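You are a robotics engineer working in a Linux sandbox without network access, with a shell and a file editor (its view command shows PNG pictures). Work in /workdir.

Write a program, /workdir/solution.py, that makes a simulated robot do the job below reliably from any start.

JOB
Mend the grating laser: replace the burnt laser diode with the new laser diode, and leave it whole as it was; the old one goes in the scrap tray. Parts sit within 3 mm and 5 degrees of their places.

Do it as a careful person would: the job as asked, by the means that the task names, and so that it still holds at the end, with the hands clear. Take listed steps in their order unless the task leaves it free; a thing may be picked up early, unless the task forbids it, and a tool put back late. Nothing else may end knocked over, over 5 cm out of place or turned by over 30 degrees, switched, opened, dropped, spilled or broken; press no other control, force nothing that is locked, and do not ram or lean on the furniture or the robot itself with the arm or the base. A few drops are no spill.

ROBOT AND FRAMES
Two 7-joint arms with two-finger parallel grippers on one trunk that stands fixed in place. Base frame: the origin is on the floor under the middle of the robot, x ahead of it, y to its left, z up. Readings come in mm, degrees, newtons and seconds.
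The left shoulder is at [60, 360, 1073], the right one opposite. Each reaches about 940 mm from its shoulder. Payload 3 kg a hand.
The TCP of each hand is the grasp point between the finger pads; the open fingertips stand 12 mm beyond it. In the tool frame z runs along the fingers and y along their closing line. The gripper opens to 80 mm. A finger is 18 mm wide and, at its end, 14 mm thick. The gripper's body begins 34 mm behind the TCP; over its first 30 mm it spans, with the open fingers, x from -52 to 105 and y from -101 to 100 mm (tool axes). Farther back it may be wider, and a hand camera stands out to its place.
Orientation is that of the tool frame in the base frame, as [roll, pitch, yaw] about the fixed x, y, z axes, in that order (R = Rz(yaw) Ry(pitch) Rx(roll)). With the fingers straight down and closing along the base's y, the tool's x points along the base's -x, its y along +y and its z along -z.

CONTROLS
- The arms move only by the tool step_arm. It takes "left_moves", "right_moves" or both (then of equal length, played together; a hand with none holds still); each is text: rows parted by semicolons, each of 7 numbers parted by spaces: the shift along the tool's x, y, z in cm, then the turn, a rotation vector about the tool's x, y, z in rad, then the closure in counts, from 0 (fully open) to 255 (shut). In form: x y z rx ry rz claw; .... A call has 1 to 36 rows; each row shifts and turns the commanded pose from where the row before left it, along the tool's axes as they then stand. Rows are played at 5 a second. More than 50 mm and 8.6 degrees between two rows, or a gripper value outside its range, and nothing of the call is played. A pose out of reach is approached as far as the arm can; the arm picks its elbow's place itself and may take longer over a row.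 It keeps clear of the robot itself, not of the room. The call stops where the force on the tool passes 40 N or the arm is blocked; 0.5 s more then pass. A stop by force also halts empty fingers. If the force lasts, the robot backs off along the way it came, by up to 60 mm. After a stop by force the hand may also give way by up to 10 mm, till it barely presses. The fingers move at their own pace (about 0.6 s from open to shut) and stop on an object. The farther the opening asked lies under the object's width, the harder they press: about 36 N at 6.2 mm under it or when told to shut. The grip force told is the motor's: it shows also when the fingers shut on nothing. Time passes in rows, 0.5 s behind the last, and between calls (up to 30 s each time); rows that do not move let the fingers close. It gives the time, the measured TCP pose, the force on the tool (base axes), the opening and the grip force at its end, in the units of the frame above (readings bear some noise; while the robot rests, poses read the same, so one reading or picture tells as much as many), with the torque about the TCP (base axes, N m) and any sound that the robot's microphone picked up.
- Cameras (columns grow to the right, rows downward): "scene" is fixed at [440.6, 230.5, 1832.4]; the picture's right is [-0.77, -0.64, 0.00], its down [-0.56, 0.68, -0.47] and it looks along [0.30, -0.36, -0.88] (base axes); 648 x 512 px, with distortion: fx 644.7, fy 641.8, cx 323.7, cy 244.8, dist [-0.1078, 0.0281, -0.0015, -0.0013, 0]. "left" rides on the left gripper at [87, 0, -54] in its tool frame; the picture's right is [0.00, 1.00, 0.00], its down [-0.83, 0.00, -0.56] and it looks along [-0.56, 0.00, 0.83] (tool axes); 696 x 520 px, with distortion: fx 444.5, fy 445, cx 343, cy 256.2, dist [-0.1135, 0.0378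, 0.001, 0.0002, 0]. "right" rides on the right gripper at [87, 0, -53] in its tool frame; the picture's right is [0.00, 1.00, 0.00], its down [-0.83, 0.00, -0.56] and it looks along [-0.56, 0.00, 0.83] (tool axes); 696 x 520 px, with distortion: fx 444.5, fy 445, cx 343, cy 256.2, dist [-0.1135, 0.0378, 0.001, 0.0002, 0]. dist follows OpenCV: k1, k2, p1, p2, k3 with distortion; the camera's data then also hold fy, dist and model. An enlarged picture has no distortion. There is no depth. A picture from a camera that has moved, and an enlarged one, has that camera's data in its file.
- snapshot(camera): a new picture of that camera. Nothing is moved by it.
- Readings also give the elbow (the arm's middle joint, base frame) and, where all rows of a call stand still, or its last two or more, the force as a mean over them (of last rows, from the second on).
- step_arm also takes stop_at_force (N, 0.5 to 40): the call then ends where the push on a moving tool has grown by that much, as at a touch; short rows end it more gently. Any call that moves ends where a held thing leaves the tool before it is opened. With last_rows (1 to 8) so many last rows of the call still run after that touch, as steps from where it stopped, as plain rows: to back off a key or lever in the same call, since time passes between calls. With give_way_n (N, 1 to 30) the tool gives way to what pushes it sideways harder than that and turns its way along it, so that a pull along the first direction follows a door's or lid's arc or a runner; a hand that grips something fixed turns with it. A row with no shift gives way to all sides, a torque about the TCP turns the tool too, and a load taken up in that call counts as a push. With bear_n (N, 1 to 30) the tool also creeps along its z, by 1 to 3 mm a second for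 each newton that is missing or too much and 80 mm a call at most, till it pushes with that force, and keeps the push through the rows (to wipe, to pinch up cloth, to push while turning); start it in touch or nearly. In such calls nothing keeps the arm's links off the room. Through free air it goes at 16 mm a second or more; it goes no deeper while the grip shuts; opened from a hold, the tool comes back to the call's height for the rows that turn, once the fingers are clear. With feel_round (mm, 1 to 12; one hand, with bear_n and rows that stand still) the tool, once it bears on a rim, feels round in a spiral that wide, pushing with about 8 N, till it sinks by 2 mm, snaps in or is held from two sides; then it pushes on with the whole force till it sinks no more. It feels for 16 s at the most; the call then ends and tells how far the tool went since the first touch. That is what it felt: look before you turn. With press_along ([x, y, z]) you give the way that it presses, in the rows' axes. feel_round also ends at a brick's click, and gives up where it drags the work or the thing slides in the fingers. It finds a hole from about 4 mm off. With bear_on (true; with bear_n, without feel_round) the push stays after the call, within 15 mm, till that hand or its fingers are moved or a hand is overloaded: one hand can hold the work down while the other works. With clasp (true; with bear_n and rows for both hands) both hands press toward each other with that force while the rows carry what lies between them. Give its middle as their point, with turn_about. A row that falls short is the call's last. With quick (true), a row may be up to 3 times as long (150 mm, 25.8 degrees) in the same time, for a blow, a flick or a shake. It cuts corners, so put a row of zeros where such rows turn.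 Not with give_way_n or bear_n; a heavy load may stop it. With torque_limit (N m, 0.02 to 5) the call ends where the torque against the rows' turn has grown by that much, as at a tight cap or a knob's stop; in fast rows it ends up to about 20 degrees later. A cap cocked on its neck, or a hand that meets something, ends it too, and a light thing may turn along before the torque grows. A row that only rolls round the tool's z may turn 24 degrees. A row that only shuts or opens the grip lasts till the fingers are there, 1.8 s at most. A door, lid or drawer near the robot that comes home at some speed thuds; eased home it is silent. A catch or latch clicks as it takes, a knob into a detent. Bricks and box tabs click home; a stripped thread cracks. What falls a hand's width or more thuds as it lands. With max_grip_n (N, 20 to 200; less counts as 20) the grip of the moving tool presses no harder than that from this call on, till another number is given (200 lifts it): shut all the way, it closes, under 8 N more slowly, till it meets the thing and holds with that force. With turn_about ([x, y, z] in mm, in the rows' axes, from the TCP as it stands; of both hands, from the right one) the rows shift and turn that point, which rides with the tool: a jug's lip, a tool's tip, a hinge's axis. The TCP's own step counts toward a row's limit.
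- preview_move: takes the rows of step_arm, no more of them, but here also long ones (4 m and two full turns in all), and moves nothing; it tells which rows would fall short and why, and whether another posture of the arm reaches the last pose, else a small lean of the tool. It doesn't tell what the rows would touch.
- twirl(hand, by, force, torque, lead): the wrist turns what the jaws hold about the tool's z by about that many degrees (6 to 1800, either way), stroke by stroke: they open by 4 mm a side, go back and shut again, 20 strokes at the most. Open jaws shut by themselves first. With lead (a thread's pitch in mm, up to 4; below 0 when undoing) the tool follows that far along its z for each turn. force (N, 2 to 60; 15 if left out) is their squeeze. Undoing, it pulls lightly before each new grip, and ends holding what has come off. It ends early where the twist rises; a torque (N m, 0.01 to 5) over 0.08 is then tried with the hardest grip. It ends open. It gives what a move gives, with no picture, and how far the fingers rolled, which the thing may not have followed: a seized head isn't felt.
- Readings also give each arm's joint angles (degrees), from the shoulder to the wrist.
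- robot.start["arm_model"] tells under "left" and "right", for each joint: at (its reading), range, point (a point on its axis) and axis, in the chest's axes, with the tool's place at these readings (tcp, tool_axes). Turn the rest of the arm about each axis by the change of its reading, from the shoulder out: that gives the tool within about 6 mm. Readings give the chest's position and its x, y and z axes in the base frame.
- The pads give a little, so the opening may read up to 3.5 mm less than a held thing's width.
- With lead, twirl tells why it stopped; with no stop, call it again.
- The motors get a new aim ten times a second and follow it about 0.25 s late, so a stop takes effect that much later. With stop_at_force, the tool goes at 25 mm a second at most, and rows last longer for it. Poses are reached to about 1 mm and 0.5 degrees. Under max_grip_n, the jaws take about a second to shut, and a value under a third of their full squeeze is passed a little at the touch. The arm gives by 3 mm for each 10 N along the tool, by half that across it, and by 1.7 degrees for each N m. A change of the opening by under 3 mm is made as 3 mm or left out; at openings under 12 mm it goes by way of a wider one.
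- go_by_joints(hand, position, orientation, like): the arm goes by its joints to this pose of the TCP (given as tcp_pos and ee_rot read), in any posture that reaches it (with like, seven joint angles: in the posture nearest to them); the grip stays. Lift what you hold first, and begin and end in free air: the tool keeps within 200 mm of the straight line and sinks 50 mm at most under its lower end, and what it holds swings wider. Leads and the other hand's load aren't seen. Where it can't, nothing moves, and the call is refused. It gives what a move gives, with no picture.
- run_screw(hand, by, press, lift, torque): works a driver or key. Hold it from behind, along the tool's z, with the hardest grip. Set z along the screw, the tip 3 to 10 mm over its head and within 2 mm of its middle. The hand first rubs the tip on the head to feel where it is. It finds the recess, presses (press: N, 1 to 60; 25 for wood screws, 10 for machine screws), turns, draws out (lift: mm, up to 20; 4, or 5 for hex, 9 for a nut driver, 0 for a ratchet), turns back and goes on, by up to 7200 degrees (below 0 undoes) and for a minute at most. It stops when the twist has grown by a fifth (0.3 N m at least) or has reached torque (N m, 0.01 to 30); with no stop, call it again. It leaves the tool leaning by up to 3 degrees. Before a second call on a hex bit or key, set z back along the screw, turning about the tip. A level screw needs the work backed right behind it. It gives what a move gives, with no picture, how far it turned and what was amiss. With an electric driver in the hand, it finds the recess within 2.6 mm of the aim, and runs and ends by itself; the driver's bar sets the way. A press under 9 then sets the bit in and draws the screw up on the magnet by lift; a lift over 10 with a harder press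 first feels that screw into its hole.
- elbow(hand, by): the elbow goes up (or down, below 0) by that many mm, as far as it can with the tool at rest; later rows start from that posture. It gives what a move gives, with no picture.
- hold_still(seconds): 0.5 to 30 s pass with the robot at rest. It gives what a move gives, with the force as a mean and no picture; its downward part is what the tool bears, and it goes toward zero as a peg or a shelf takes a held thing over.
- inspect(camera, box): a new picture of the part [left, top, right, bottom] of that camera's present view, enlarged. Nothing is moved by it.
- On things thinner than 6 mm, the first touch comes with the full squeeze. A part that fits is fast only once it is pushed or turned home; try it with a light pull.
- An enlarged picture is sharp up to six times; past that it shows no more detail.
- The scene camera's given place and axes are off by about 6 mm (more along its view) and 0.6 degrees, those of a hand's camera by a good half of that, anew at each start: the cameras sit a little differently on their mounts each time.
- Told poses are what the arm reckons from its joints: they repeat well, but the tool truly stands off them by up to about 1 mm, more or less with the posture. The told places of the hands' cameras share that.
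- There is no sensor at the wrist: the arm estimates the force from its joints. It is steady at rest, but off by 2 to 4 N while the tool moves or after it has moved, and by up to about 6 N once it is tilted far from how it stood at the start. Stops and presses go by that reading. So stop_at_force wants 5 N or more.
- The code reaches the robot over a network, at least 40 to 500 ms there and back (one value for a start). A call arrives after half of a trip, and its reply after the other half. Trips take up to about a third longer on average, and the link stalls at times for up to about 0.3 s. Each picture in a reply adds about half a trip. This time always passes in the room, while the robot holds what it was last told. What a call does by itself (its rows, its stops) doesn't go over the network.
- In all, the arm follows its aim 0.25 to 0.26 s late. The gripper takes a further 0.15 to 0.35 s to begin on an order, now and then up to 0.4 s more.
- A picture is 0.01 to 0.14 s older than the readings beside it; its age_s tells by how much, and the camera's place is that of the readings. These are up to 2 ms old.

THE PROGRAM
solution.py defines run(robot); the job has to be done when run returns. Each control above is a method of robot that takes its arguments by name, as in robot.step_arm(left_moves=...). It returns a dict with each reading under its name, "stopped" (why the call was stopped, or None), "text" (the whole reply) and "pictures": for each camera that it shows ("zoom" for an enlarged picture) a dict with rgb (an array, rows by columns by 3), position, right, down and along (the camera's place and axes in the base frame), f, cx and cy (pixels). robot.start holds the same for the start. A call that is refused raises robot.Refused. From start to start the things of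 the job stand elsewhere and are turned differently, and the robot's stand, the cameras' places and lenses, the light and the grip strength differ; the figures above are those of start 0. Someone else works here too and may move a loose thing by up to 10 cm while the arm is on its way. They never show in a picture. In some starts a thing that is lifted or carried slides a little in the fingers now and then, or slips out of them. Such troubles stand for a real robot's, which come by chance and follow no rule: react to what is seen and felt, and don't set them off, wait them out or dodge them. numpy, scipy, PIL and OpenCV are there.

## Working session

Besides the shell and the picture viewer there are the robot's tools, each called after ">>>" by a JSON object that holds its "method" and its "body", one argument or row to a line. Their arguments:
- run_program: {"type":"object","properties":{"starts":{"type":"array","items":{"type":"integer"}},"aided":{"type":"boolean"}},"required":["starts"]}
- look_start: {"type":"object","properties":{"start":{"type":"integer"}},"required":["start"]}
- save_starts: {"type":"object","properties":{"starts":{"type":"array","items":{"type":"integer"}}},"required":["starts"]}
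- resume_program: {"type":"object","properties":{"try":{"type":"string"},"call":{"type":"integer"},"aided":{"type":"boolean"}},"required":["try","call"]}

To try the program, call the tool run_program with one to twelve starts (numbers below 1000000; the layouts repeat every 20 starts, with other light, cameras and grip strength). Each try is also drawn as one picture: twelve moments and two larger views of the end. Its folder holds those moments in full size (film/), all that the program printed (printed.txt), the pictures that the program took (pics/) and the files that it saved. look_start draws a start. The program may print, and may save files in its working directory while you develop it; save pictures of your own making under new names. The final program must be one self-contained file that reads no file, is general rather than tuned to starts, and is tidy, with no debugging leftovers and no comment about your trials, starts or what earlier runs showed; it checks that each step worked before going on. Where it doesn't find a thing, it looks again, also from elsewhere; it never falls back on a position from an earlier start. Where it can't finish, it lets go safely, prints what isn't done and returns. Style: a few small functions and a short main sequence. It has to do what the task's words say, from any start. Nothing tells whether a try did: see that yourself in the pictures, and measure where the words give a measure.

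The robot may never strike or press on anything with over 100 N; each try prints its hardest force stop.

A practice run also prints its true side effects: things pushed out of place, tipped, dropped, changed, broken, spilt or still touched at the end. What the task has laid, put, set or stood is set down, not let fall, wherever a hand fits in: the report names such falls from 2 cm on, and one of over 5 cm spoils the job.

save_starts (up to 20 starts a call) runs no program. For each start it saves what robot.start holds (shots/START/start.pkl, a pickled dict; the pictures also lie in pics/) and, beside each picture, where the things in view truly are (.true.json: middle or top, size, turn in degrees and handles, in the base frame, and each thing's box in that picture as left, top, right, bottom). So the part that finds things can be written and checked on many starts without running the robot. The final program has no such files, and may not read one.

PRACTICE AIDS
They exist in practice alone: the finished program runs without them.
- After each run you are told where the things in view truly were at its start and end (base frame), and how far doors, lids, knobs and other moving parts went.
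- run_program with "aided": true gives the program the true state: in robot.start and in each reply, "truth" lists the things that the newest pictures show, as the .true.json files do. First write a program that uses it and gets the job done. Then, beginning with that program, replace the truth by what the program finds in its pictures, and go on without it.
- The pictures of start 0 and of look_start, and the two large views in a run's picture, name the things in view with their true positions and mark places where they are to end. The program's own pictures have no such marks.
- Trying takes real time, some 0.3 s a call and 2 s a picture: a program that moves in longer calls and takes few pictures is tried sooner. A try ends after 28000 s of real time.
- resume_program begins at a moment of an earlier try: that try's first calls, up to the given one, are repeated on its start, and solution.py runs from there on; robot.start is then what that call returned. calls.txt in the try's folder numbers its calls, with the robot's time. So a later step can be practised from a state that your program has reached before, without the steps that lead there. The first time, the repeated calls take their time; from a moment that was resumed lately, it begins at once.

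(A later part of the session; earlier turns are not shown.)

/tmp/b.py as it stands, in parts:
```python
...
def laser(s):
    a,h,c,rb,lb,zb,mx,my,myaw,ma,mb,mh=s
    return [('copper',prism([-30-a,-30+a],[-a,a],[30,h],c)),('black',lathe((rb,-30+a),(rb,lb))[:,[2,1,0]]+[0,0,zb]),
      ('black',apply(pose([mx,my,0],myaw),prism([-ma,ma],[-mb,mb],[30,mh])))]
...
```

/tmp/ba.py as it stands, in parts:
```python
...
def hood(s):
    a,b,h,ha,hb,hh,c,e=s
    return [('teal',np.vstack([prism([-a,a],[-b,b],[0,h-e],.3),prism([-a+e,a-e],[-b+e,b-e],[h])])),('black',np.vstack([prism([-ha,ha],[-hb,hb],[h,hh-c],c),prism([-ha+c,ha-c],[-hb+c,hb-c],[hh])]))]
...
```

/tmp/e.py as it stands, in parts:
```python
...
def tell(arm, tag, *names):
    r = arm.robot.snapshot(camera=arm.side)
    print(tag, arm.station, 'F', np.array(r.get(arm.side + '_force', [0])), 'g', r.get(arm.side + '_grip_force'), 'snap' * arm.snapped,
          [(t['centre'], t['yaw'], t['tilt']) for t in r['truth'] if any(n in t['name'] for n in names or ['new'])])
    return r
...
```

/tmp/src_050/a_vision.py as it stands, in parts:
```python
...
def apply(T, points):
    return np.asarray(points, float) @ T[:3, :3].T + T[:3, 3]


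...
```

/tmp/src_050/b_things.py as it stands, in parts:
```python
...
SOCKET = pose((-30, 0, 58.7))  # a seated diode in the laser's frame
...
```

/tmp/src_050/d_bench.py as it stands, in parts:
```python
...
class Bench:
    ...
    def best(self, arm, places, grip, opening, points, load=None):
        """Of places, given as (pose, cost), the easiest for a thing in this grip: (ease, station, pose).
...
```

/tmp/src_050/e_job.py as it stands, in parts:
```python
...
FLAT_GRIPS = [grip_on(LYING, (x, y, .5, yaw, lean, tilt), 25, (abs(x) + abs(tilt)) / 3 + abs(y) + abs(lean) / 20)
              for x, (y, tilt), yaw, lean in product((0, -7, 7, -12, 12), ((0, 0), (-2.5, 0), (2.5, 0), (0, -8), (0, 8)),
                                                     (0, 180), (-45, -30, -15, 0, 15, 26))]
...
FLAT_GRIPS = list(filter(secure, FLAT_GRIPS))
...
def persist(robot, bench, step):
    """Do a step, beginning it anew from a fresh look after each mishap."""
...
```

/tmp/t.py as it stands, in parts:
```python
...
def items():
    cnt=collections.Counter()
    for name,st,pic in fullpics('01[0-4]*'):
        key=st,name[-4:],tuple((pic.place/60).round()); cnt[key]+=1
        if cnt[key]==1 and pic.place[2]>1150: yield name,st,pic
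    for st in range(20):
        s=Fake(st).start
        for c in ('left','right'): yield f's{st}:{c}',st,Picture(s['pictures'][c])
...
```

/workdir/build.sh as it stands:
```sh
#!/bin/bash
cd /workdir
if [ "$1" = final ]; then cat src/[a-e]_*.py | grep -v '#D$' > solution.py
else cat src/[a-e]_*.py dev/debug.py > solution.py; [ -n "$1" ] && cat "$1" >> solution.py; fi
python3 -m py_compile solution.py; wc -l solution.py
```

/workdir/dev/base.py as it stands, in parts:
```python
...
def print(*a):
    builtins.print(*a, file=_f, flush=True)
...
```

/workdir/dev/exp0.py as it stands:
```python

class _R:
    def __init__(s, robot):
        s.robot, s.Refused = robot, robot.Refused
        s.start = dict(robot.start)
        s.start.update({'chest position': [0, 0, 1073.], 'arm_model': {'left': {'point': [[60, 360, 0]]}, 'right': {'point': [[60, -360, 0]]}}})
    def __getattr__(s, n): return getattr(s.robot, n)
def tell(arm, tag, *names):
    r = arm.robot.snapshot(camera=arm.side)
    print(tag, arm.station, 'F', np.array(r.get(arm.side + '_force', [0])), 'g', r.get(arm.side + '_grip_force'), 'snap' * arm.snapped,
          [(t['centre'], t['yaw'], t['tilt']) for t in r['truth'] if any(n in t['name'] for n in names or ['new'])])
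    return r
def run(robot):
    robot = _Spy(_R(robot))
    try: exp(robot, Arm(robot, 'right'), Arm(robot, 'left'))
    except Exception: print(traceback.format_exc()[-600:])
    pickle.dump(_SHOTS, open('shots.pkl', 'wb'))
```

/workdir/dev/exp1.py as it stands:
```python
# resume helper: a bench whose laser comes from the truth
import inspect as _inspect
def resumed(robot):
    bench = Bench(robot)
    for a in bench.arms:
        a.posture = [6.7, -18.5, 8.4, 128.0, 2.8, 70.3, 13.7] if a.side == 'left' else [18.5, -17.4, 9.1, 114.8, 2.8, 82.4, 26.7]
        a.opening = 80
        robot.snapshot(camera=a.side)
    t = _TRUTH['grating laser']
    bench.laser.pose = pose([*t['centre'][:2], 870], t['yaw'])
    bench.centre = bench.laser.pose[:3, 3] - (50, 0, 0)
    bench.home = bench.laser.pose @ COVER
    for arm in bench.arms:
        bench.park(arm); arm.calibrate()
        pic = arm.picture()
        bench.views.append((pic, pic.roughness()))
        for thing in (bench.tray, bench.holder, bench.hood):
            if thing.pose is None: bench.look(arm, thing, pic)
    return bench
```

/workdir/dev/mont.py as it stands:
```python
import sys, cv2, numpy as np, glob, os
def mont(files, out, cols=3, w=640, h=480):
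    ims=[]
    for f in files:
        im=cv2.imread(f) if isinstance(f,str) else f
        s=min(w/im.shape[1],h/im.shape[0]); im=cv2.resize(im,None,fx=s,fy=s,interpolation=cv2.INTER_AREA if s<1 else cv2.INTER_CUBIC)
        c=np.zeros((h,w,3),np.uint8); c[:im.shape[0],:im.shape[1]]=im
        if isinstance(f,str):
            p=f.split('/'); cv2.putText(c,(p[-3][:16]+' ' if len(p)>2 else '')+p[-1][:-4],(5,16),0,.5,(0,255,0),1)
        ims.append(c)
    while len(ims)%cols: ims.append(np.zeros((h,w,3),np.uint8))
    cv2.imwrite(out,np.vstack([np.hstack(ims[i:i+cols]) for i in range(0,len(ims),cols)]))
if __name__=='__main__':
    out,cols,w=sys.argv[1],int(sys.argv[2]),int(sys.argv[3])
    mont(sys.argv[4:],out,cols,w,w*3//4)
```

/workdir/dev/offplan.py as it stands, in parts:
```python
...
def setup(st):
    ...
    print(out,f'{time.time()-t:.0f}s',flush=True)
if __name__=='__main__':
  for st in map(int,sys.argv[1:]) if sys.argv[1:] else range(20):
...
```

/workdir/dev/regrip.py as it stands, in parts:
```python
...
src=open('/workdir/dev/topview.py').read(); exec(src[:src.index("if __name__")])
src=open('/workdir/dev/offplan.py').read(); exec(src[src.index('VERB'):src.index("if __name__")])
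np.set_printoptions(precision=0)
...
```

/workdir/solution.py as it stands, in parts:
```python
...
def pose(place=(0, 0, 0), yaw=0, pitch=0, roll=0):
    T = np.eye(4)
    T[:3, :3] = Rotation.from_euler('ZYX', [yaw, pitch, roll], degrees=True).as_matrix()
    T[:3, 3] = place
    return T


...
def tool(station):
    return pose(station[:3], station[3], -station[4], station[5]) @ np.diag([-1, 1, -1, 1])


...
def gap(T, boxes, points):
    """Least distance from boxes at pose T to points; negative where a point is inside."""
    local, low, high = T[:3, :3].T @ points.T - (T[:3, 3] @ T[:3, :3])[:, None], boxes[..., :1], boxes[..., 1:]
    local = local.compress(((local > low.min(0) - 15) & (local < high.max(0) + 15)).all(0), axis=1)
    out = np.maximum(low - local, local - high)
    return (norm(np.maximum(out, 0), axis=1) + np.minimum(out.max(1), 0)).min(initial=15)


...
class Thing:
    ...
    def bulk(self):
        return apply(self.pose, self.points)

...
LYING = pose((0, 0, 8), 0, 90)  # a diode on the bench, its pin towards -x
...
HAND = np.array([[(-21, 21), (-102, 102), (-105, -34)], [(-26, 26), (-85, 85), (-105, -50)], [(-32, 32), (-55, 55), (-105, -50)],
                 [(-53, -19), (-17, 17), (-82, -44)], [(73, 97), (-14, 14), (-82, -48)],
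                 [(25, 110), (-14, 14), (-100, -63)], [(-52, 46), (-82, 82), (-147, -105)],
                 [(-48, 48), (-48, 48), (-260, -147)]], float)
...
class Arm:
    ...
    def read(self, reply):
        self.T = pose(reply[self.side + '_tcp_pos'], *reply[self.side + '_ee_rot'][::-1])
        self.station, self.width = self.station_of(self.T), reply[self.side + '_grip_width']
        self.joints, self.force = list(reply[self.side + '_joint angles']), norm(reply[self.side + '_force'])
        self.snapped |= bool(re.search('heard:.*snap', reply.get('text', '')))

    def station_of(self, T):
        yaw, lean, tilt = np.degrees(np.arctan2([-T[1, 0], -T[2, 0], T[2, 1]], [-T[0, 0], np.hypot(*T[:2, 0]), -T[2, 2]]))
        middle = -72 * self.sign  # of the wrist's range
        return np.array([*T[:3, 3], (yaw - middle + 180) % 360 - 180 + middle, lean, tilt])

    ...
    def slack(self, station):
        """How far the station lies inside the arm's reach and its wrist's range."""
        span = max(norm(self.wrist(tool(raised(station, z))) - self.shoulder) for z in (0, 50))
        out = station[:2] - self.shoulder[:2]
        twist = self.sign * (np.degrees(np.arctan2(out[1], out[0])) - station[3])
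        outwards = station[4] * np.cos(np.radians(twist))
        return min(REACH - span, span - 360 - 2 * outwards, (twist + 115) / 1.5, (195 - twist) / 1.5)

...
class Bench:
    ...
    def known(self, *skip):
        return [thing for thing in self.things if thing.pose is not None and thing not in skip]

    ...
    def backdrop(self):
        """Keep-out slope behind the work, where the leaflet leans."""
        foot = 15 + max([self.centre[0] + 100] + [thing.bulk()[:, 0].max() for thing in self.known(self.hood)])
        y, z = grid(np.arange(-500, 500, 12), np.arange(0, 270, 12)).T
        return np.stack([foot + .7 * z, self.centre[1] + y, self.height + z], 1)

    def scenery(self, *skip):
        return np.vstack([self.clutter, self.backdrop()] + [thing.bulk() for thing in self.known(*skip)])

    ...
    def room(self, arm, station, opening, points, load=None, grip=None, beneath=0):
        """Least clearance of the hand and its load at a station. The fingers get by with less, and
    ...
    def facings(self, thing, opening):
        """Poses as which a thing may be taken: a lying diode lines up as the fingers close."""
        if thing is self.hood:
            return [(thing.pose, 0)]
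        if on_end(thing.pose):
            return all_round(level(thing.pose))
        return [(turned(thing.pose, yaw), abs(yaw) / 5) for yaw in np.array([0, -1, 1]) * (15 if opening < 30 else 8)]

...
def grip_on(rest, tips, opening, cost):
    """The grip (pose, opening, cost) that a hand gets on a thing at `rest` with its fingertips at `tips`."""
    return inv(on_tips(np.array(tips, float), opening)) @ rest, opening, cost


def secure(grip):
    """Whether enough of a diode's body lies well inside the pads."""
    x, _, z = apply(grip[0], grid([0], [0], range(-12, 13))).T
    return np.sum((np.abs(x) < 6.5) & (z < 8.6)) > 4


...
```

>>> {"method": "resume_program", "body": {
  "try": "050_start200",
  "call": 154,
  "aided": true
}}

```text
start 200: the program ran to its end; ended at 299 s after 13 calls; force stops 0; side effects: none; picture: runs/053_start200/film.png
truly, at the start (base frame, mm): grating laser middle [753.0, 29.0, 895.0], turned -72.0 degrees; laser hood middle [752.0, 28.0, 932.0], turned -72.0 degrees; new laser diode middle [842.0, 77.0, 878.0], turned 173.0 degrees; ecdl scrap top [635.0, -4.0, 874.0], turned 178.0 degrees; ball driver middle [697.0, 313.0, 881.0], turned 80.0 degrees; diode holder middle [640.0, 118.0, 879.0], turned -90.0 degrees; white lint-free cloth middle [782.0, -198.0, 871.0], its own corners [[665.0, -329.0, 874.0], [904.0, -317.0, 871.0], [894.0, -75.0, 871.0], [655.0, -87.0, 871.0]], 100% lying open; scrap tray middle [635.0, -4.0, 881.0], turned 178.0 degrees
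truly, at the end (base frame, mm): grating laser middle [753.0, 29.0, 895.0], turned -72.0 degrees; laser hood middle [768.0, -181.0, 909.0], turned -72.0 degrees; new laser diode middle [744.0, 58.0, 927.0], turned -141.0 degrees; burnt laser diode middle [635.0, 1.0, 882.0], turned -8.0 degrees; ecdl scrap top [635.0, -4.0, 874.0], turned 178.0 degrees; diode holder middle [640.0, 118.0, 879.0], turned -90.0 degrees; scrap tray middle [635.0, -4.0, 881.0], turned 178.0 degrees; ball driver middle [697.0, 313.0, 881.0], turned 80.0 degrees; white lint-free cloth middle [782.0, -198.0, 870.0], its own corners [[665.0, -329.0, 874.0], [904.0, -317.0, 871.0], [894.0, -75.0, 871.0], [655.0, -87.0, 871.0]], 100% lying open; top tool cabinet drawer middle [782.0, -140.0, 744.0], slid to 0.0 (shut 0.0, open 445.0); laser leaflet middle [1028.0, -130.0, 1003.0], turned -89.0 degrees; cap middle [1020.0, 300.0, 999.0], turned 0.0 degrees; lab bottle middle [1020.0, 300.0, 938.0], turned 0.0 degrees; second tool cabinet drawer middle [782.0, -140.0, 609.0], slid to 0.0 (shut 0.0, open 445.0)
truly, parts that move: top tool cabinet drawer slides from 0 (shut) to 445 (open) mm: 0 at the start, 0 to 0 on the way, 0 at the end; second tool cabinet drawer slides from 0 (shut) to 445 (open) mm: 0 at the start, 0 to 0 on the way, 0 at the end
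shifted [740.7  48.9 934.2  70.7  44.4   1.5] F [0] g None  [([743.0, 58.0, 928.0], -141.0, 2)]
24 0 []
after [741.4  49.9 933.6  71.4  45.4   0.5] F [0] g None  [([744.0, 58.0, 927.0], -141.0, 5)]
24 1.5 []
after [741.4  50.1 933.3  71.4  45.4   0.5] F [0] g None  [([744.0, 58.0, 927.0], -141.0, 5)]
30 1 []
after [741.4  50.9 931.2  71.6  45.5   0.1] F [0] g None  [([744.0, 58.0, 927.0], -141.0, 5)]
2 0 []
after [741.6  51.1 931.4  71.2  44.7   0.8] F [0] g None  [([744.0, 58.0, 927.0], -141.0, 6)]
released [741.1  51.1 976.7  71.2  44.7   0.8] F [0] g None  [([744.0, 58.0, 927.0], -141.0, 4)]
```

```bash
cd /workdir && tail -3 runs/053_start200/calls.txt; cat > /tmp/e1.py <<'EOF'

def exp(robot, r, l):
    bench = resumed(robot)
    bench.new.pose = bench.laser.pose @ SOCKET
    print(persist(robot, bench, fit_new_diode))
    arm = min(bench.arms, key=lambda a: a.station[2])
    tell(arm, 'end')
EOF
cat dev/exp0.py dev/exp1.py /tmp/e1.py > /tmp/e.py; ./build.sh /tmp/e.py
```

```text
165 296.5 s step_arm
166 298.5 s step_arm
167 298.6 s snapshot
1355 solution.py
```

>>> {"method": "resume_program", "body": {
  "try": "053_start200",
  "call": 166,
  "aided": true
}}

```text
start 200: the program ran to its end; ended at 350 s after 33 calls; force stops 0; side effects: none; picture: runs/054_start200/film.png
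truly, at the start (base frame, mm): grating laser middle [753.0, 29.0, 895.0], turned -72.0 degrees; laser hood middle [752.0, 28.0, 932.0], turned -72.0 degrees; new laser diode middle [842.0, 77.0, 878.0], turned 173.0 degrees; ecdl scrap top [635.0, -4.0, 874.0], turned 178.0 degrees; ball driver middle [697.0, 313.0, 881.0], turned 80.0 degrees; diode holder middle [640.0, 118.0, 879.0], turned -90.0 degrees; white lint-free cloth middle [782.0, -198.0, 871.0], its own corners [[665.0, -329.0, 874.0], [904.0, -317.0, 871.0], [894.0, -75.0, 871.0], [655.0, -87.0, 871.0]], 100% lying open; scrap tray middle [635.0, -4.0, 881.0], turned 178.0 degrees
truly, at the end (base frame, mm): grating laser middle [753.0, 29.0, 895.0], turned -72.0 degrees; laser hood middle [768.0, -181.0, 909.0], turned -72.0 degrees; new laser diode middle [743.0, 57.0, 924.0], turned -141.0 degrees; burnt laser diode middle [635.0, 1.0, 882.0], turned -8.0 degrees; ecdl scrap top [635.0, -4.0, 874.0], turned 178.0 degrees; diode holder middle [640.0, 118.0, 879.0], turned -90.0 degrees; scrap tray middle [635.0, -4.0, 881.0], turned 178.0 degrees; ball driver middle [697.0, 313.0, 881.0], turned 80.0 degrees; white lint-free cloth middle [782.0, -198.0, 870.0], its own corners [[665.0, -329.0, 874.0], [904.0, -317.0, 871.0], [894.0, -75.0, 871.0], [655.0, -87.0, 871.0]], 100% lying open; top tool cabinet drawer middle [782.0, -140.0, 744.0], slid to 0.0 (shut 0.0, open 445.0); laser leaflet middle [1028.0, -130.0, 1003.0], turned -89.0 degrees; cap middle [1020.0, 300.0, 999.0], turned 0.0 degrees; lab bottle middle [1020.0, 300.0, 938.0], turned 0.0 degrees; second tool cabinet drawer middle [782.0, -140.0, 609.0], slid to 0.0 (shut 0.0, open 445.0)
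truly, parts that move: top tool cabinet drawer slides from 0 (shut) to 445 (open) mm: 0 at the start, 0 to 0 on the way, 0 at the end; second tool cabinet drawer slides from 0 (shut) to 445 (open) mm: 0 at the start, 0 to 0 on the way, 0 at the end
True
end [741.2  61.4 985.4 -46.3  43.8   0.4] F [0] g None snap [([743.0, 57.0, 924.0], -141.0, 1)]
```

```bash
cd /workdir && cp /tmp/final_050.py solution.py && ./build.sh >/dev/null && export OMP_NUM_THREADS=1 OPENBLAS_NUM_THREADS=1 && cat > /tmp/far.py <<'EOF'
src=open('/workdir/dev/offplan.py').read(); exec(src[:src.index("if __name__")])
b,Tr=setup(7)
b.hood.pose=pose((798,-337,870),-87)
b.new.pose=pose((894.4,-70.4,878),-60.8,90)
pts=b.scenery(b.new); print('foot',b.backdrop()[:,0].min())
nob=np.vstack([b.clutter]+[t.bulk() for t in b.known(b.new)])
res=[]
for arm in b.arms:
  for x,y,z,yaw,lean,tilt,op in [(x,0,.5,yaw,lean,tilt,25) for x in (0,-7,7) for yaw in (0,180) for tilt in (0,-8,8) for lean in (-52,-45,-38,-30,-22,-15,0,15,26)]+[(-5,y,z,yaw,lean,tilt,44) for y in (0,-5,5) for z in (.5,3) for tilt in (0,) for yaw in (90,270) for lean in (-52,-45,-35,-27,-20,-12,0,15,26)]:
    g=grip_on(LYING,(x,y,z,yaw,lean,tilt),op,0)
    for T,c in b.facings(b.new,op):
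        st=arm.station_of(T@inv(g[0]))
        sl=arm.slack(st)
        if sl>-15:
          res.append((min(sl/2,b.room(arm,st,op,pts)),arm.side,(x,y,z,yaw,lean,tilt,op),st.round(),round(sl,1),round(b.room(arm,st,op,pts),1),round(b.room(arm,st,op,nob),1),secure(g)))
for r in sorted(res,key=lambda r:-r[0])[:30]: print('%.1f'%r[0],*r[1:])
EOF
python3 /tmp/far.py; cp /tmp/final_050.py solution.py; grep -h 'way new' runs/0*_start{7,47,67,127,147}/debug.txt 2>/dev/null | cut -c1-120
```

```text
foot 922.4816223573927
1.8 right (-5, 0, 3, 270, -27, 0, 44) [892. -66. 888. 209. -27.  -0.] 3.5 2.9 2.9 False
1.7 right (-5, -5, 3, 270, -27, 0, 44) [888. -68. 888. 209. -27.  -0.] 3.5 3.0 3.0 False
0.7 right (-5, -5, 0.5, 270, -27, 0, 44) [888. -68. 885. 209. -27.  -0.] 3.5 0.7 0.7 False
0.5 right (-5, 0, 0.5, 270, -27, 0, 44) [892. -66. 885. 209. -27.  -0.] 3.5 0.5 0.5 True
0.3 right (-5, 0, 3, 270, -27, 0, 44) [893. -66. 888. 201. -27.  -0.] 4.1 0.3 0.3 False
-0.4 right (-5, 5, 3, 270, -27, 0, 44) [897. -64. 888. 201. -27.  -0.] -0.9 0.9 0.9 False
-0.5 right (-5, 5, 0.5, 270, -27, 0, 44) [897. -64. 885. 201. -27.  -0.] -1.0 0.2 0.2 False
-0.6 right (-5, 5, 3, 270, -27, 0, 44) [896. -64. 888. 209. -27.  -0.] -1.2 2.9 2.9 False
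-0.6 right (-5, -5, 3, 270, -27, 0, 44) [888. -68. 888. 201. -27.  -0.] 8.8 -0.6 -0.6 False
-0.6 right (-5, 5, 0.5, 270, -27, 0, 44) [896. -64. 885. 209. -27.  -0.] -1.3 0.5 0.5 False
-0.9 right (-5, 0, 0.5, 270, -27, 0, 44) [891. -66. 885. 217. -27.  -0.] -1.8 0.6 0.6 True
-0.9 right (-5, 0, 3, 270, -27, 0, 44) [891. -66. 888. 217. -27.  -0.] -1.8 3.0 3.0 False
-1.0 right (-5, -5, 0.5, 270, -27, 0, 44) [887. -69. 885. 217. -27.  -0.] -1.9 0.6 0.6 False
-1.0 right (-5, -5, 3, 270, -27, 0, 44) [887. -69. 888. 217. -27.  -0.] -1.9 3.0 3.0 False
-1.3 right (-5, -5, 0.5, 270, -27, 0, 44) [888. -68. 885. 201. -27.  -0.] 8.8 -1.3 -1.3 False
-1.4 right (-5, 5, 3, 270, -27, 0, 44) [895. -63. 888. 217. -27.  -0.] -2.9 2.9 2.9 False
-1.5 right (-5, 5, 0.5, 270, -27, 0, 44) [895. -63. 885. 217. -27.  -0.] -3.0 0.5 0.5 False
-1.9 right (-5, 0, 0.5, 270, -27, 0, 44) [893. -66. 885. 201. -27.  -0.] 4.0 -1.9 -1.9 True
-2.5 right (-5, 5, 3, 270, -35, 0, 44) [895. -63. 888. 217. -35.  -0.] -1.8 -2.5 -2.5 False
-4.0 right (-5, 5, 0.5, 270, -35, 0, 44) [895. -63. 885. 217. -35.  -0.] -1.8 -4.0 -4.0 False
-4.2 right (-5, 0, 3, 270, -35, 0, 44) [892. -66. 888. 209. -35.  -0.] 3.5 -4.2 -4.2 True
-4.3 right (-5, -5, 3, 270, -35, 0, 44) [887. -69. 888. 217. -35.  -0.] -1.9 -4.3 -4.3 False
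-4.3 right (-5, -5, 3, 270, -35, 0, 44) [888. -68. 888. 201. -35.  -0.] 8.8 -4.3 -4.3 False
-4.4 right (-5, 0, 3, 270, -35, 0, 44) [893. -66. 888. 201. -35.  -0.] 8.8 -4.4 -4.4 True
-4.4 right (-5, -5, 3, 270, -35, 0, 44) [888. -68. 888. 209. -35.  -0.] 3.5 -4.4 -4.4 False
-4.5 right (-5, 0, 3, 270, -35, 0, 44) [891. -66. 888. 217. -35.  -0.] -1.8 -4.5 -4.5 True
-4.5 right (-5, 5, 3, 270, -35, 0, 44) [897. -64. 888. 201. -35.  -0.] 8.8 -4.5 -4.5 False
-4.5 right (-5, -5, 0.5, 270, -20, 0, 44) [888. -68. 885. 201. -20.  -0.] -9.1 4.4 4.4 True
-4.6 right (-5, 5, 3, 270, -35, 0, 44) [896. -64. 888. 209. -35.  -0.] 3.5 -4.6 -4.6 False
-4.6 right (-5, -5, 3, 270, -20, 0, 44) [888. -68. 887. 201. -20.  -0.] -9.2 6.8 6.8 False
[157] way new diode right -5.5 [891.  -65.6 885.6 209.3 -27.   -0. ] 44 3 
[161] way new diode right -3.3 [892.6 -62.4 887.2 209.  -27.    0. ] 44 4 
[185] way new diode left 11.4 [754.5  55.1 882.2 -83.3  -0.    0. ] 25 125 
[189] way new diode left 12.1 [752.3  51.5 883.  -83.5  -0.    0. ] 25 65 
[202] way new diode left 11.3 [654.4 104.6 886.9 -96.3 -40.   -0.2] 25 3 
[207] way new diode left 11.7 [653.8 103.4 886.8 -96.  -40.    0. ] 25 3 
[234] way new diode left 12.6 [793.4 -84.8 935.7 -37.5  44.   -0. ] 25 6 
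[243] way new diode right 12.5 [795.7 -96.9 935.6  58.8  44.   -0. ] 25 6 
[247] way new diode right 13.8 [ 793.2 -100.2  935.2   59.8   44.     0. ] 25 3 
[96] way new diode right -5.1 [891.7 -65.6 886.8 209.2 -27.   -0. ] 44 8 
[100] way new diode right -3.4 [892.8 -62.3 887.4 209.  -27.    0. ] 44 8 
[98] way new diode right -4.6 [890.7 -65.5 886.1 209.1 -27.    0. ] 44 2 
[102] way new diode right -3.1 [893.2 -62.5 886.4 209.  -27.    0. ] 44 2 
[115] way new diode right 6.5 [ 651.4 -273.5  886.1  120.3  -39.9    0.1] 25 13 
[120] way new diode right 8.4 [ 654.1 -272.6  886.4  120.6  -40.     0. ] 25 13 
[138] way new diode right 3.9 [ 708.6 -258.9  886.4   89.5  -40.     0. ] 25 2 
[143] way new diode right 6.4 [ 712.2 -257.6  886.6   90.   -40.     0. ] 25 1 
[101] way new diode right -4.5 [891.4 -66.3 885.7 208.7 -27.   -0. ] 44 1 
[105] way new diode right -3.2 [894.2 -64.6 887.2 208.6 -27.   -0. ] 44 2 
[119] way new diode right 6.8 [ 651.6 -306.   886.5  131.7  -46.     0. ] 25 11 
[125] way new diode right 9.5 [ 654.2 -305.2  887.1  132.1  -46.     0. ] 25 13 
[106] way new diode right -4.5 [891.7 -66.1 885.7 208.7 -27.   -0. ] 44 1 
[110] way new diode right -3.0 [893.8 -64.5 886.9 208.6 -27.   -0. ] 44 2 
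[128] way new diode right 6.4 [ 653.3 -275.1  886.6   95.9  -46.    -0. ] 25 9 
[134] way new diode right 8.8 [ 655.  -276.2  886.8   95.9  -46.    -0. ] 25 9 
[156] way new diode right 12.4 [ 793.8 -101.3  931.5   58.8   38.     0. ] 25 60 
[161] way new diode right 13.8 [ 793.8 -101.3  935.1   57.9   44.     0. ] 25 68 
[103] way new diode right -5.2 [893.3 -66.5 886.6 209.  -27.   -0.3] 44 1 
[107] way new diode right -2.1 [891.4 -64.6 886.3 208.5 -26.9  -0.3] 44 1 
[123] way new diode left 4.6 [ 652.7  104.   885.7 -111.   -40.    -0. ] 25 5 
[131] way new diode left 8.4 [654.8 101.1 885.4 -96.3 -40.2   0.1] 25 5 
[103] way new diode right -4.6 [891.7 -67.7 886.3 209.  -26.9  -0.4] 44 2 
```

View /workdir/runs/050_start207/film.png

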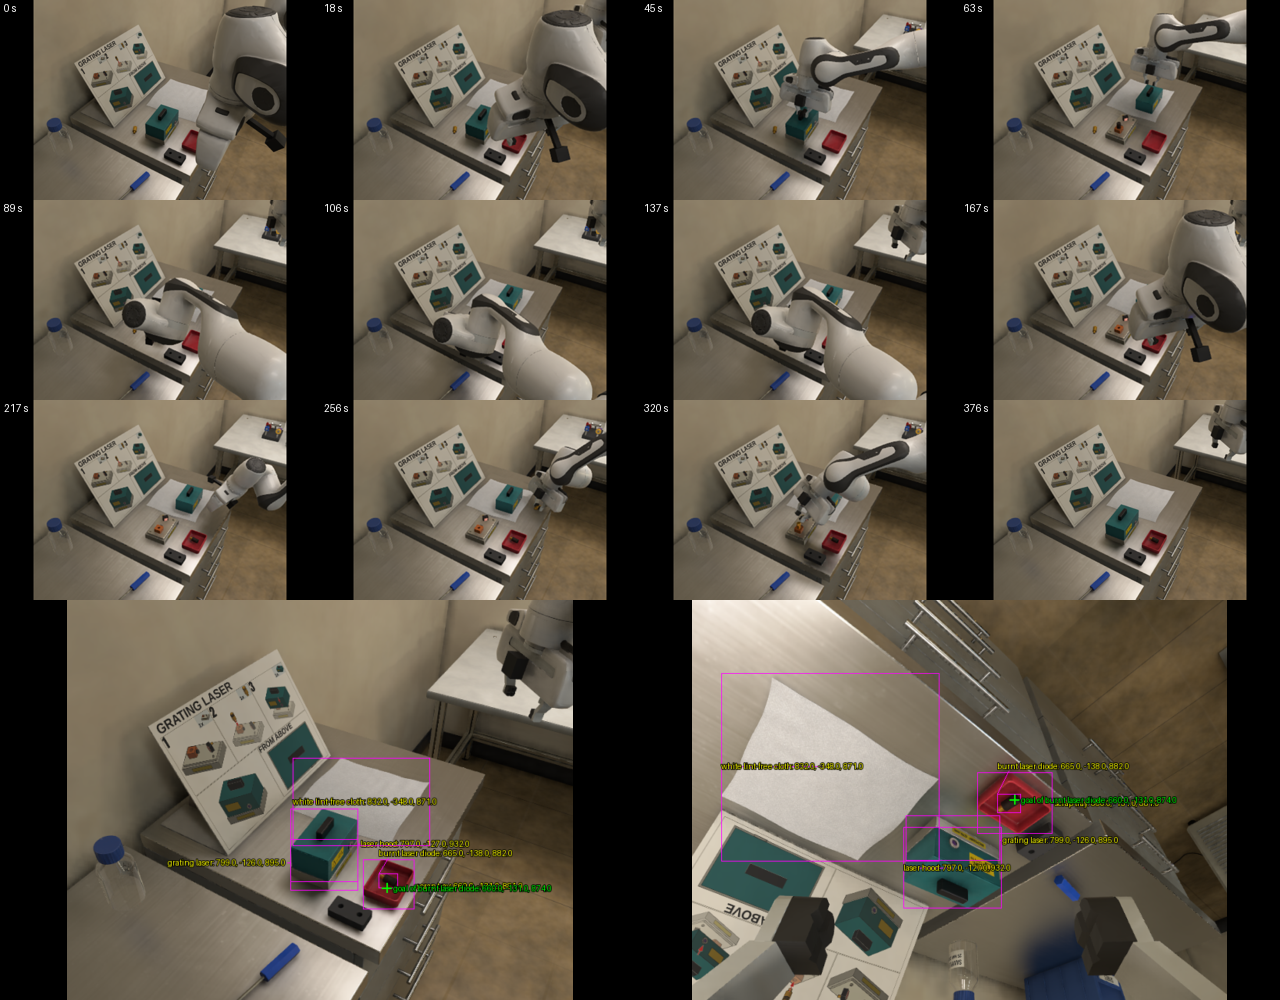

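```bash
cd /workdir && ./build.sh >/dev/null && export OMP_NUM_THREADS=1 OPENBLAS_NUM_THREADS=1 && head -30 dev/vis.py && cat > /tmp/far.py <<'EOF'
src=open('/workdir/dev/offplan.py').read(); exec(src[:src.index("if __name__")])
b,Tr=setup(7)
b.hood.pose=pose((798,-337,870),-87)
b.new.pose=pose((894.4,-70.4,878),-60.8,90)
pts=b.scenery(b.new); print('foot',b.backdrop()[:,0].min())
nob=np.vstack([b.clutter]+[t.bulk() for t in b.known(b.new)])
res=[]
for arm in b.arms:
  for x,y,z,yaw,lean,tilt,op in [(x,0,.5,yaw,lean,tilt,25) for x in (0,-7,7) for yaw in (0,180) for tilt in (0,-8,8,-16,16,-24,24) for lean in (-52,-45,-38,-30,-22,-15,0,15,26)]+[(-5,y,z,yaw,lean,tilt,44) for y in (0,-3,3) for z in (.5,3) for tilt in (0,-4,4,-8,8) for yaw in (90,270) for lean in (-52,-45,-40,-35,-31,-27,-24,-20,-12,0,15,26)]:
    g=grip_on(LYING,(x,y,z,yaw,lean,tilt),op,0)
    if not secure(g): continue
    for T,c in b.facings(b.new,op):
        st=arm.station_of(T@inv(g[0]))
        sl=arm.slack(st)
        if sl>-15:
          T=tool(st); lim=int(np.argmin([gap(T,HAND[i:i+1],pts) for i in range(len(HAND))]))
          res.append((min(sl/2,b.room(arm,st,op,pts)),arm.side,(x,y,z,yaw,lean,tilt,op),st.round(),round(sl,1),round(b.room(arm,st,op,pts),1),round(b.room(arm,st,op,nob),1),lim))
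for r in sorted(res,key=lambda r:-r[0])[:24]: print('%.1f'%r[0],*r[1:])
EOF
python3 /tmp/far.py; cp /tmp/final_050.py solution.py
```

```text
import sys, pickle, glob, json, time
for _f in sorted(glob.glob('/workdir/src/[a-e]_*.py')): exec(open(_f).read())
sys.path.insert(0,'/workdir/dev')
from mont import mont
np.set_printoptions(precision=2,suppress=True,linewidth=200)
def draw(pic,model,T,crop=None,up=1,gain=1.3,reach=3,im=None):
    if im is None:
        im=np.clip(pic.rgb[:,:,::-1]*gain,0,255).astype(np.uint8).copy()
        im=cv2.resize(im,None,fx=up,fy=up,interpolation=cv2.INTER_CUBIC)
    f=lambda q:tuple(np.round((q+.5)*up-.5).astype(int))
    allp=[]
    for c,own,n in outline(pic,model,T):
        for q in pic.project(apply(T,own)): cv2.circle(im,f(q),1,(0,255,0),-1); allp.append(f(q))
    if reach:
      for row in match(pic,model,T,reach)[0]: cv2.circle(im,f(row[3:5]),1,(255,0,255),-1)
    if crop and allp:
        a=np.maximum(np.min(allp,0)-crop,0); b=np.max(allp,0)+crop; im=im[a[1]:b[1],a[0]:b[0]]
    return im
def thing(r,name):
    for x in r['truth']:
        if x['name']==name: return x
class Fake:
    def __init__(s,st): s.start=pickle.load(open(f'/workdir/shots/{st}/start.pkl','rb'))
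    def snapshot(s,camera): return s.start
    def preview_move(s,**k): return {'text':'every row is in reach'}
def truth(st):
    T={}
    for c in ('left','right','scene'):
        for x in json.load(open(f'/workdir/shots/{st}/pics/000_{c}.true.json'))['things']: T[x['name']]=x
    return T
foot 922.4816223573927
1.8 right (-5, 0, 0.5, 270, -27, 4, 44) [892. -66. 888. 209. -27.   4.] 3.5 2.0 2.0 3
1.2 right (-5, 0, 0.5, 270, -27, -4, 44) [893. -66. 888. 201. -27.  -4.] 3.5 1.2 1.2 3
1.2 right (-5, 0, 0.5, 270, -27, -8, 44) [893. -66. 890. 201. -27.  -8.] 2.5 4.1 4.1 3
0.7 right (-5, 0, 0.5, 270, -27, -4, 44) [892. -66. 888. 209. -27.  -4.] 1.5 3.0 3.0 3
0.6 right (-5, -3, 0.5, 270, -27, 0, 44) [889. -67. 885. 209. -27.  -0.] 3.5 0.6 0.6 3
0.5 right (-5, 0, 0.5, 270, -31, -8, 44) [892. -66. 890. 209. -31.  -8.] 3.5 0.5 0.5 3
0.5 right (-5, 0, 0.5, 270, -27, 0, 44) [892. -66. 885. 209. -27.  -0.] 3.5 0.5 0.5 3
0.3 right (-5, 3, 0.5, 270, -27, 0, 44) [895. -65. 885. 209. -27.  -0.] 0.7 0.5 0.5 3
0.1 right (-5, 0, 0.5, 270, -31, -8, 44) [893. -66. 890. 201. -31.  -8.] 8.8 0.1 0.1 3
-0.2 right (-5, -3, 0.5, 270, -24, 0, 44) [890. -67. 885. 201. -24.  -0.] -0.3 0.3 0.3 3
-0.3 right (-5, -3, 0.5, 270, -24, 0, 44) [889. -67. 885. 209. -24.  -0.] -0.7 3.8 3.8 3
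-0.6 right (-5, 0, 0.5, 270, -27, -8, 44) [892. -66. 890. 209. -27.  -8.] -1.3 5.1 5.1 3
-0.7 right (-5, 0, 0.5, 270, -31, -4, 44) [892. -66. 888. 209. -31.  -4.] 3.5 -0.7 -0.7 3
-0.8 right (-5, 0, 3, 270, -31, 0, 44) [892. -66. 888. 209. -31.  -0.] 3.5 -0.8 -0.8 3
-0.8 right (-5, 0, 0.5, 270, -27, 4, 44) [893. -66. 888. 201. -27.   4.] 4.2 -0.8 -0.8 3
-0.9 right (-5, 0, 0.5, 270, -24, 4, 44) [892. -66. 887. 209. -24.   4.] -1.7 3.9 3.9 3
-0.9 right (-5, 3, 0.5, 270, -27, 0, 44) [894. -65. 885. 217. -27.  -0.] -1.8 0.9 0.9 3
-0.9 right (-5, 0, 0.5, 270, -27, 0, 44) [891. -66. 885. 217. -27.  -0.] -1.8 0.6 0.6 3
-0.9 right (-5, 0, 0.5, 270, -31, -4, 44) [891. -66. 888. 217. -31.  -4.] -1.8 -0.9 -0.9 3
-0.9 right (-5, 0, 0.5, 270, -27, 4, 44) [891. -66. 888. 217. -27.   4.] -1.8 1.7 1.7 3
-0.9 right (-5, 0, 0.5, 270, -24, 4, 44) [891. -66. 887. 217. -24.   4.] -1.8 5.1 5.1 3
-0.9 right (-5, -3, 0.5, 270, -27, 0, 44) [889. -68. 885. 217. -27.  -0.] -1.9 0.4 0.4 3
-1.1 right (-5, 0, 0.5, 270, -27, -4, 44) [891. -66. 888. 217. -27.  -4.] -2.1 1.3 3.2 0
-1.2 right (-5, 0, 3, 270, -31, 0, 44) [891. -66. 888. 217. -31.  -0.] -1.8 -1.2 -1.2 3
```

```bash
cd /workdir && export OMP_NUM_THREADS=1 OPENBLAS_NUM_THREADS=1 && grep -h -A1 -E 'look right (new diode|laser)' runs/0*_start{7,47,67,127,147}/debug.txt 2>/dev/null | grep -E 'look right (new diode|laser)' | grep -E '\[(89|80|79)[0-9]\.' | grep -o 'right.*ERR[^]]*]' | sed -E 's/yaw.*ERR/ERR/' | head -40; cat > /tmp/far.py <<'EOF'
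src=open('/workdir/dev/offplan.py').read(); exec(src[:src.index("if __name__")])
for z in (.5,1.5,2,2.5,3):
    print(z,[(l,bool(secure(grip_on(LYING,(-5,0,z,270,l,0),44,0)))) for l in (-45,-35,-27,-20,-12,0,15,26)], apply(grip_on(LYING,(-5,0,z,270,-27,0),44,0)[0],(0,0,0)))
b,Tr=setup(7)
b.hood.pose=pose((798,-337,870),-87); L=b.laser.pose
base=[g for g in FLAT_GRIPS if g[1]==44]
def ends(vs,leans=(-45,-35,-27,-20,-12,0,15,26)):
    return list(filter(secure,[grip_on(LYING,(-5,y,z,yaw,lean,t),44,2+abs(y)/3+z/2+abs(lean)/20+abs(t)/3) for (y,z,t),yaw,lean in product(vs,(90,270),leans)]))
sets={'now':base,'z2':base+ends([(0,2,0)]),'tilt4':base+ends([(0,.5,4),(0,.5,-4)]),'tilt48':base+ends([(0,.5,t) for t in (4,-4,8,-8)]),
 'tilt4+lean':ends([(y,z,0) for y in (0,-5,5) for z in (.5,3)]+[(0,.5,4),(0,.5,-4)],(-45,-35,-31,-27,-24,-20,-12,0,15,26))}
rng=np.random.default_rng(0); ok={k:0 for k in sets}; N=60
for i in range(N):
    b.new.pose=pose(np.array((894.4,-70.4,878))+rng.normal(0,1.4,3),-60.8+rng.normal(0,1),90)
    b.laser.pose=pose(rng.normal(0,1,3)*(2.5,2.5,1.3))@L
    pts=b.scenery(b.new)
    for k,G in sets.items():
        ok[k]+=any(b.best(b.arms[0],[p],g,op,pts)[0]>-9 for g,op,c in G for p in b.facings(b.new,op))
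print({k:(len(sets[k]),v/N) for k,v in ok.items()})
EOF
python3 /tmp/far.py
```

```text
right new diode 0.53 0.86 [897.8 -67.6 877.3] ERR [ 3.4  2.8 -0.7]
right new diode 1.00 0.88 [895.  -66.8 878.9] ERR [0.6 3.6 0.9]
right new diode 0.47 0.54 [800.  -89.8 930.7] ERR [ 3.   5.2 -1.3]
right new diode 0.55 0.53 [799.9 -89.8 930.6] ERR [ 2.9  5.2 -1.4]
right new diode 0.61 0.46 [797.3 -93.  930.2] ERR [ 0.3  2.  -1.8]
right new diode 0.77 0.67 [798.6 -94.5 927.6] ERR [ 0.6  1.5 -1.4]
right new diode 0.40 0.42 [798.9 -44.5 878.7] ERR [-93.   16.5   0.7]
right new diode 0.55 0.87 [896.1 -68.7 878.5] ERR [1.7 1.6 0.5]
right new diode 1.00 0.96 [894.1 -70.  878.6] ERR [-0.3  0.4  0.6]
right new diode 1.00 0.89 [895.2 -66.7 879.1] ERR [0.8 3.7 1.1]
right new diode 0.45 0.30 [801.4 -87.4 878.8] ERR [-135.    59.6    0.8]
right new diode 0.42 0.29 [801.6 -86.5 878.5] ERR [-133.9   50.5    0.5]
right new diode 0.42 0.27 [802.2 -86.9 877.9] ERR [-134.2   60.1   -0.1]
right new diode 0.45 0.31 [801.5 -87.3 878.8] ERR [-134.9   59.7    0.8]
right new diode 0.40 0.33 [801.2 -84.3 878.9] ERR [-135.3   62.7    0.9]
right new diode 0.35 0.23 [797.5 -86.9 908.7] ERR [-135.1   51.5   30.7]
right new diode 0.42 0.33 [801.1 -84.3 878.6] ERR [-135.4   62.7    0.6]
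right new diode 0.45 0.29 [801.2 -87.2 879. ] ERR [-134.3   49.9    1. ]
right new diode 0.40 0.39 [799.9 -55.7 878.9] ERR [-94.2   5.7   0.9]
right new diode 0.50 0.86 [894.5 -69.8 879.6] ERR [0.  0.6 1.6]
right new diode 1.00 0.99 [893.1 -69.9 878.8] ERR [-1.3  0.5  0.8]
right new diode 0.99 0.87 [895.6 -66.9 879.1] ERR [1.2 3.5 1.1]
right new diode 0.70 0.65 [795.6 -93.4 927.2] ERR [-1.4  2.6 -1.8]
right new diode 0.47 0.82 [894.3 -71.  878.1] ERR [-0.1 -0.7  0.1]
right new diode 0.98 0.95 [893.8 -70.7 878.4] ERR [-0.6 -0.3  0.4]
right new diode 1.00 0.93 [896.5 -69.  879.9] ERR [2.2 1.4 1.9]
right new diode 0.75 0.68 [794.7 -96.9 928.1] ERR [-0.3  0.1 -0.9]
right new diode 0.38 0.37 [800.  -55.1 878.6] ERR [-94.3   6.5   0.6]
right new diode 0.40 0.83 [897.6 -68.3 876. ] ERR [ 3.2  2.1 -2. ]
right new diode 1.00 1.00 [894.1 -70.5 878.4] ERR [-0.3 -0.1  0.4]
right new diode 1.00 0.89 [896.1 -68.9 879.6] ERR [1.8 1.5 1.6]
right new diode 0.78 0.70 [797.7 -95.1 930.1] ERR [-0.3 -0.1 -0.9]
right new diode 0.76 0.68 [796.8 -96.1 927.9] ERR [-0.2 -0.1 -1.1]
right new diode 0.45 0.83 [899.4 -69.9 879.8] ERR [4.9 0.4 1.9]
right new diode 0.98 0.99 [895.7 -70.8 879.3] ERR [ 1.3 -0.4  1.3]
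right new diode 1.00 0.89 [893.8 -69.  879. ] ERR [-0.6  1.4  1. ]
right new diode 0.40 0.57 [800.7 -50.9 878.5] ERR [-91.1  10.1   0.5]
right new diode 0.45 0.86 [897.3 -74.2 879.4] ERR [ 2.9 -3.9  1.4]
right new diode 1.00 0.99 [894.1 -72.1 879. ] ERR [-0.3 -1.7  1. ]
0.5 [(-45, True), (-35, True), (-27, True), (-20, True), (-12, True), (0, True), (15, True), (26, True)] [-3.  5.  6.]
1.5 [(-45, True), (-35, True), (-27, True), (-20, True), (-12, True), (0, True), (15, True), (26, True)] [-4.  5.  7.]
2 [(-45, True), (-35, True), (-27, True), (-20, True), (-12, True), (0, True), (15, True), (26, True)] [-4.  5.  8.]
2.5 [(-45, False), (-35, True), (-27, True), (-20, True), (-12, True), (0, True), (15, True), (26, True)] [-4.  5.  8.]
3 [(-45, False), (-35, True), (-27, False), (-20, False), (-12, True), (0, True), (15, False), (26, False)] [-4.  5.  9.]
{'now': (40, 0.6333333333333333), 'z2': (56, 0.8833333333333333), 'tilt4': (72, 0.95), 'tilt48': (76, 1.0), 'tilt4+lean': (88, 0.95)}
```

```bash
cd /workdir && export OMP_NUM_THREADS=1 OPENBLAS_NUM_THREADS=1 && cat > /tmp/far.py <<'EOF'
src=open('/workdir/dev/offplan.py').read(); exec(src[:src.index("if __name__")])
b,Tr=setup(7)
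b.hood.pose=pose((798,-337,870),-87); L=b.laser.pose
base=[g for g in FLAT_GRIPS if g[1]==44]
LE=(-45,-35,-27,-20,-12,0,15,26)
def ends(ys,zs,leans=LE,ts=(0,)):
    return list(filter(secure,[grip_on(LYING,(-5,y,z,yaw,lean,t),44,2+abs(y)/3+z/2+abs(lean)/20+abs(t)/3) for y,z,t,yaw,lean in product(ys,zs,ts,(90,270),leans)]))
L2=(-45,-35,-30,-27,-24,-20,-12,0,15,26)
sets={'now':base,'z2.5':ends((0,-5,5),(.5,2.5)),'z2.5 y2':ends((0,-2,2,-5,5),(.5,2.5)),'z2.5 L2':ends((0,-5,5),(.5,2.5),L2),'z2.5 y2 L2':ends((0,-2,2,-5,5),(.5,2.5),L2),
  'z2.5 t4':ends((0,-5,5),(.5,2.5))+ends((0,),(.5,),LE,(4,-4)),'z2.5 L2 t4':ends((0,-5,5),(.5,2.5),L2)+ends((0,),(.5,),L2,(4,-4)),
  'z2.5 t4b':ends((0,-5,5),(.5,2.5),LE,(0,4,-4))}
rng=np.random.default_rng(0); ok={k:0 for k in sets}; N=100
for i in range(N):
    b.new.pose=pose(np.array((894.8,-70,878.6))+rng.normal(0,1,3)*(1.6,1.6,1),-60.8+rng.normal(0,1),90)
    b.laser.pose=pose(rng.normal(0,1,3)*(2.5,2.5,1.5))@L
    pts=b.scenery(b.new)
    for k,G in sets.items():
        ok[k]+=any(b.best(b.arms[0],[p],g,op,pts)[0]>-9 for g,op,c in G for p in b.facings(b.new,op))
print({k:(len(sets[k]),v/N) for k,v in ok.items()})
EOF
python3 /tmp/far.py
```

```text
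{'now': (40, 0.76), 'z2.5': (48, 0.98), 'z2.5 y2': (96, 0.98), 'z2.5 L2': (58, 0.99), 'z2.5 y2 L2': (118, 0.99), 'z2.5 t4': (80, 0.99), 'z2.5 L2 t4': (98, 1.0), 'z2.5 t4b': (96, 0.99)}
```

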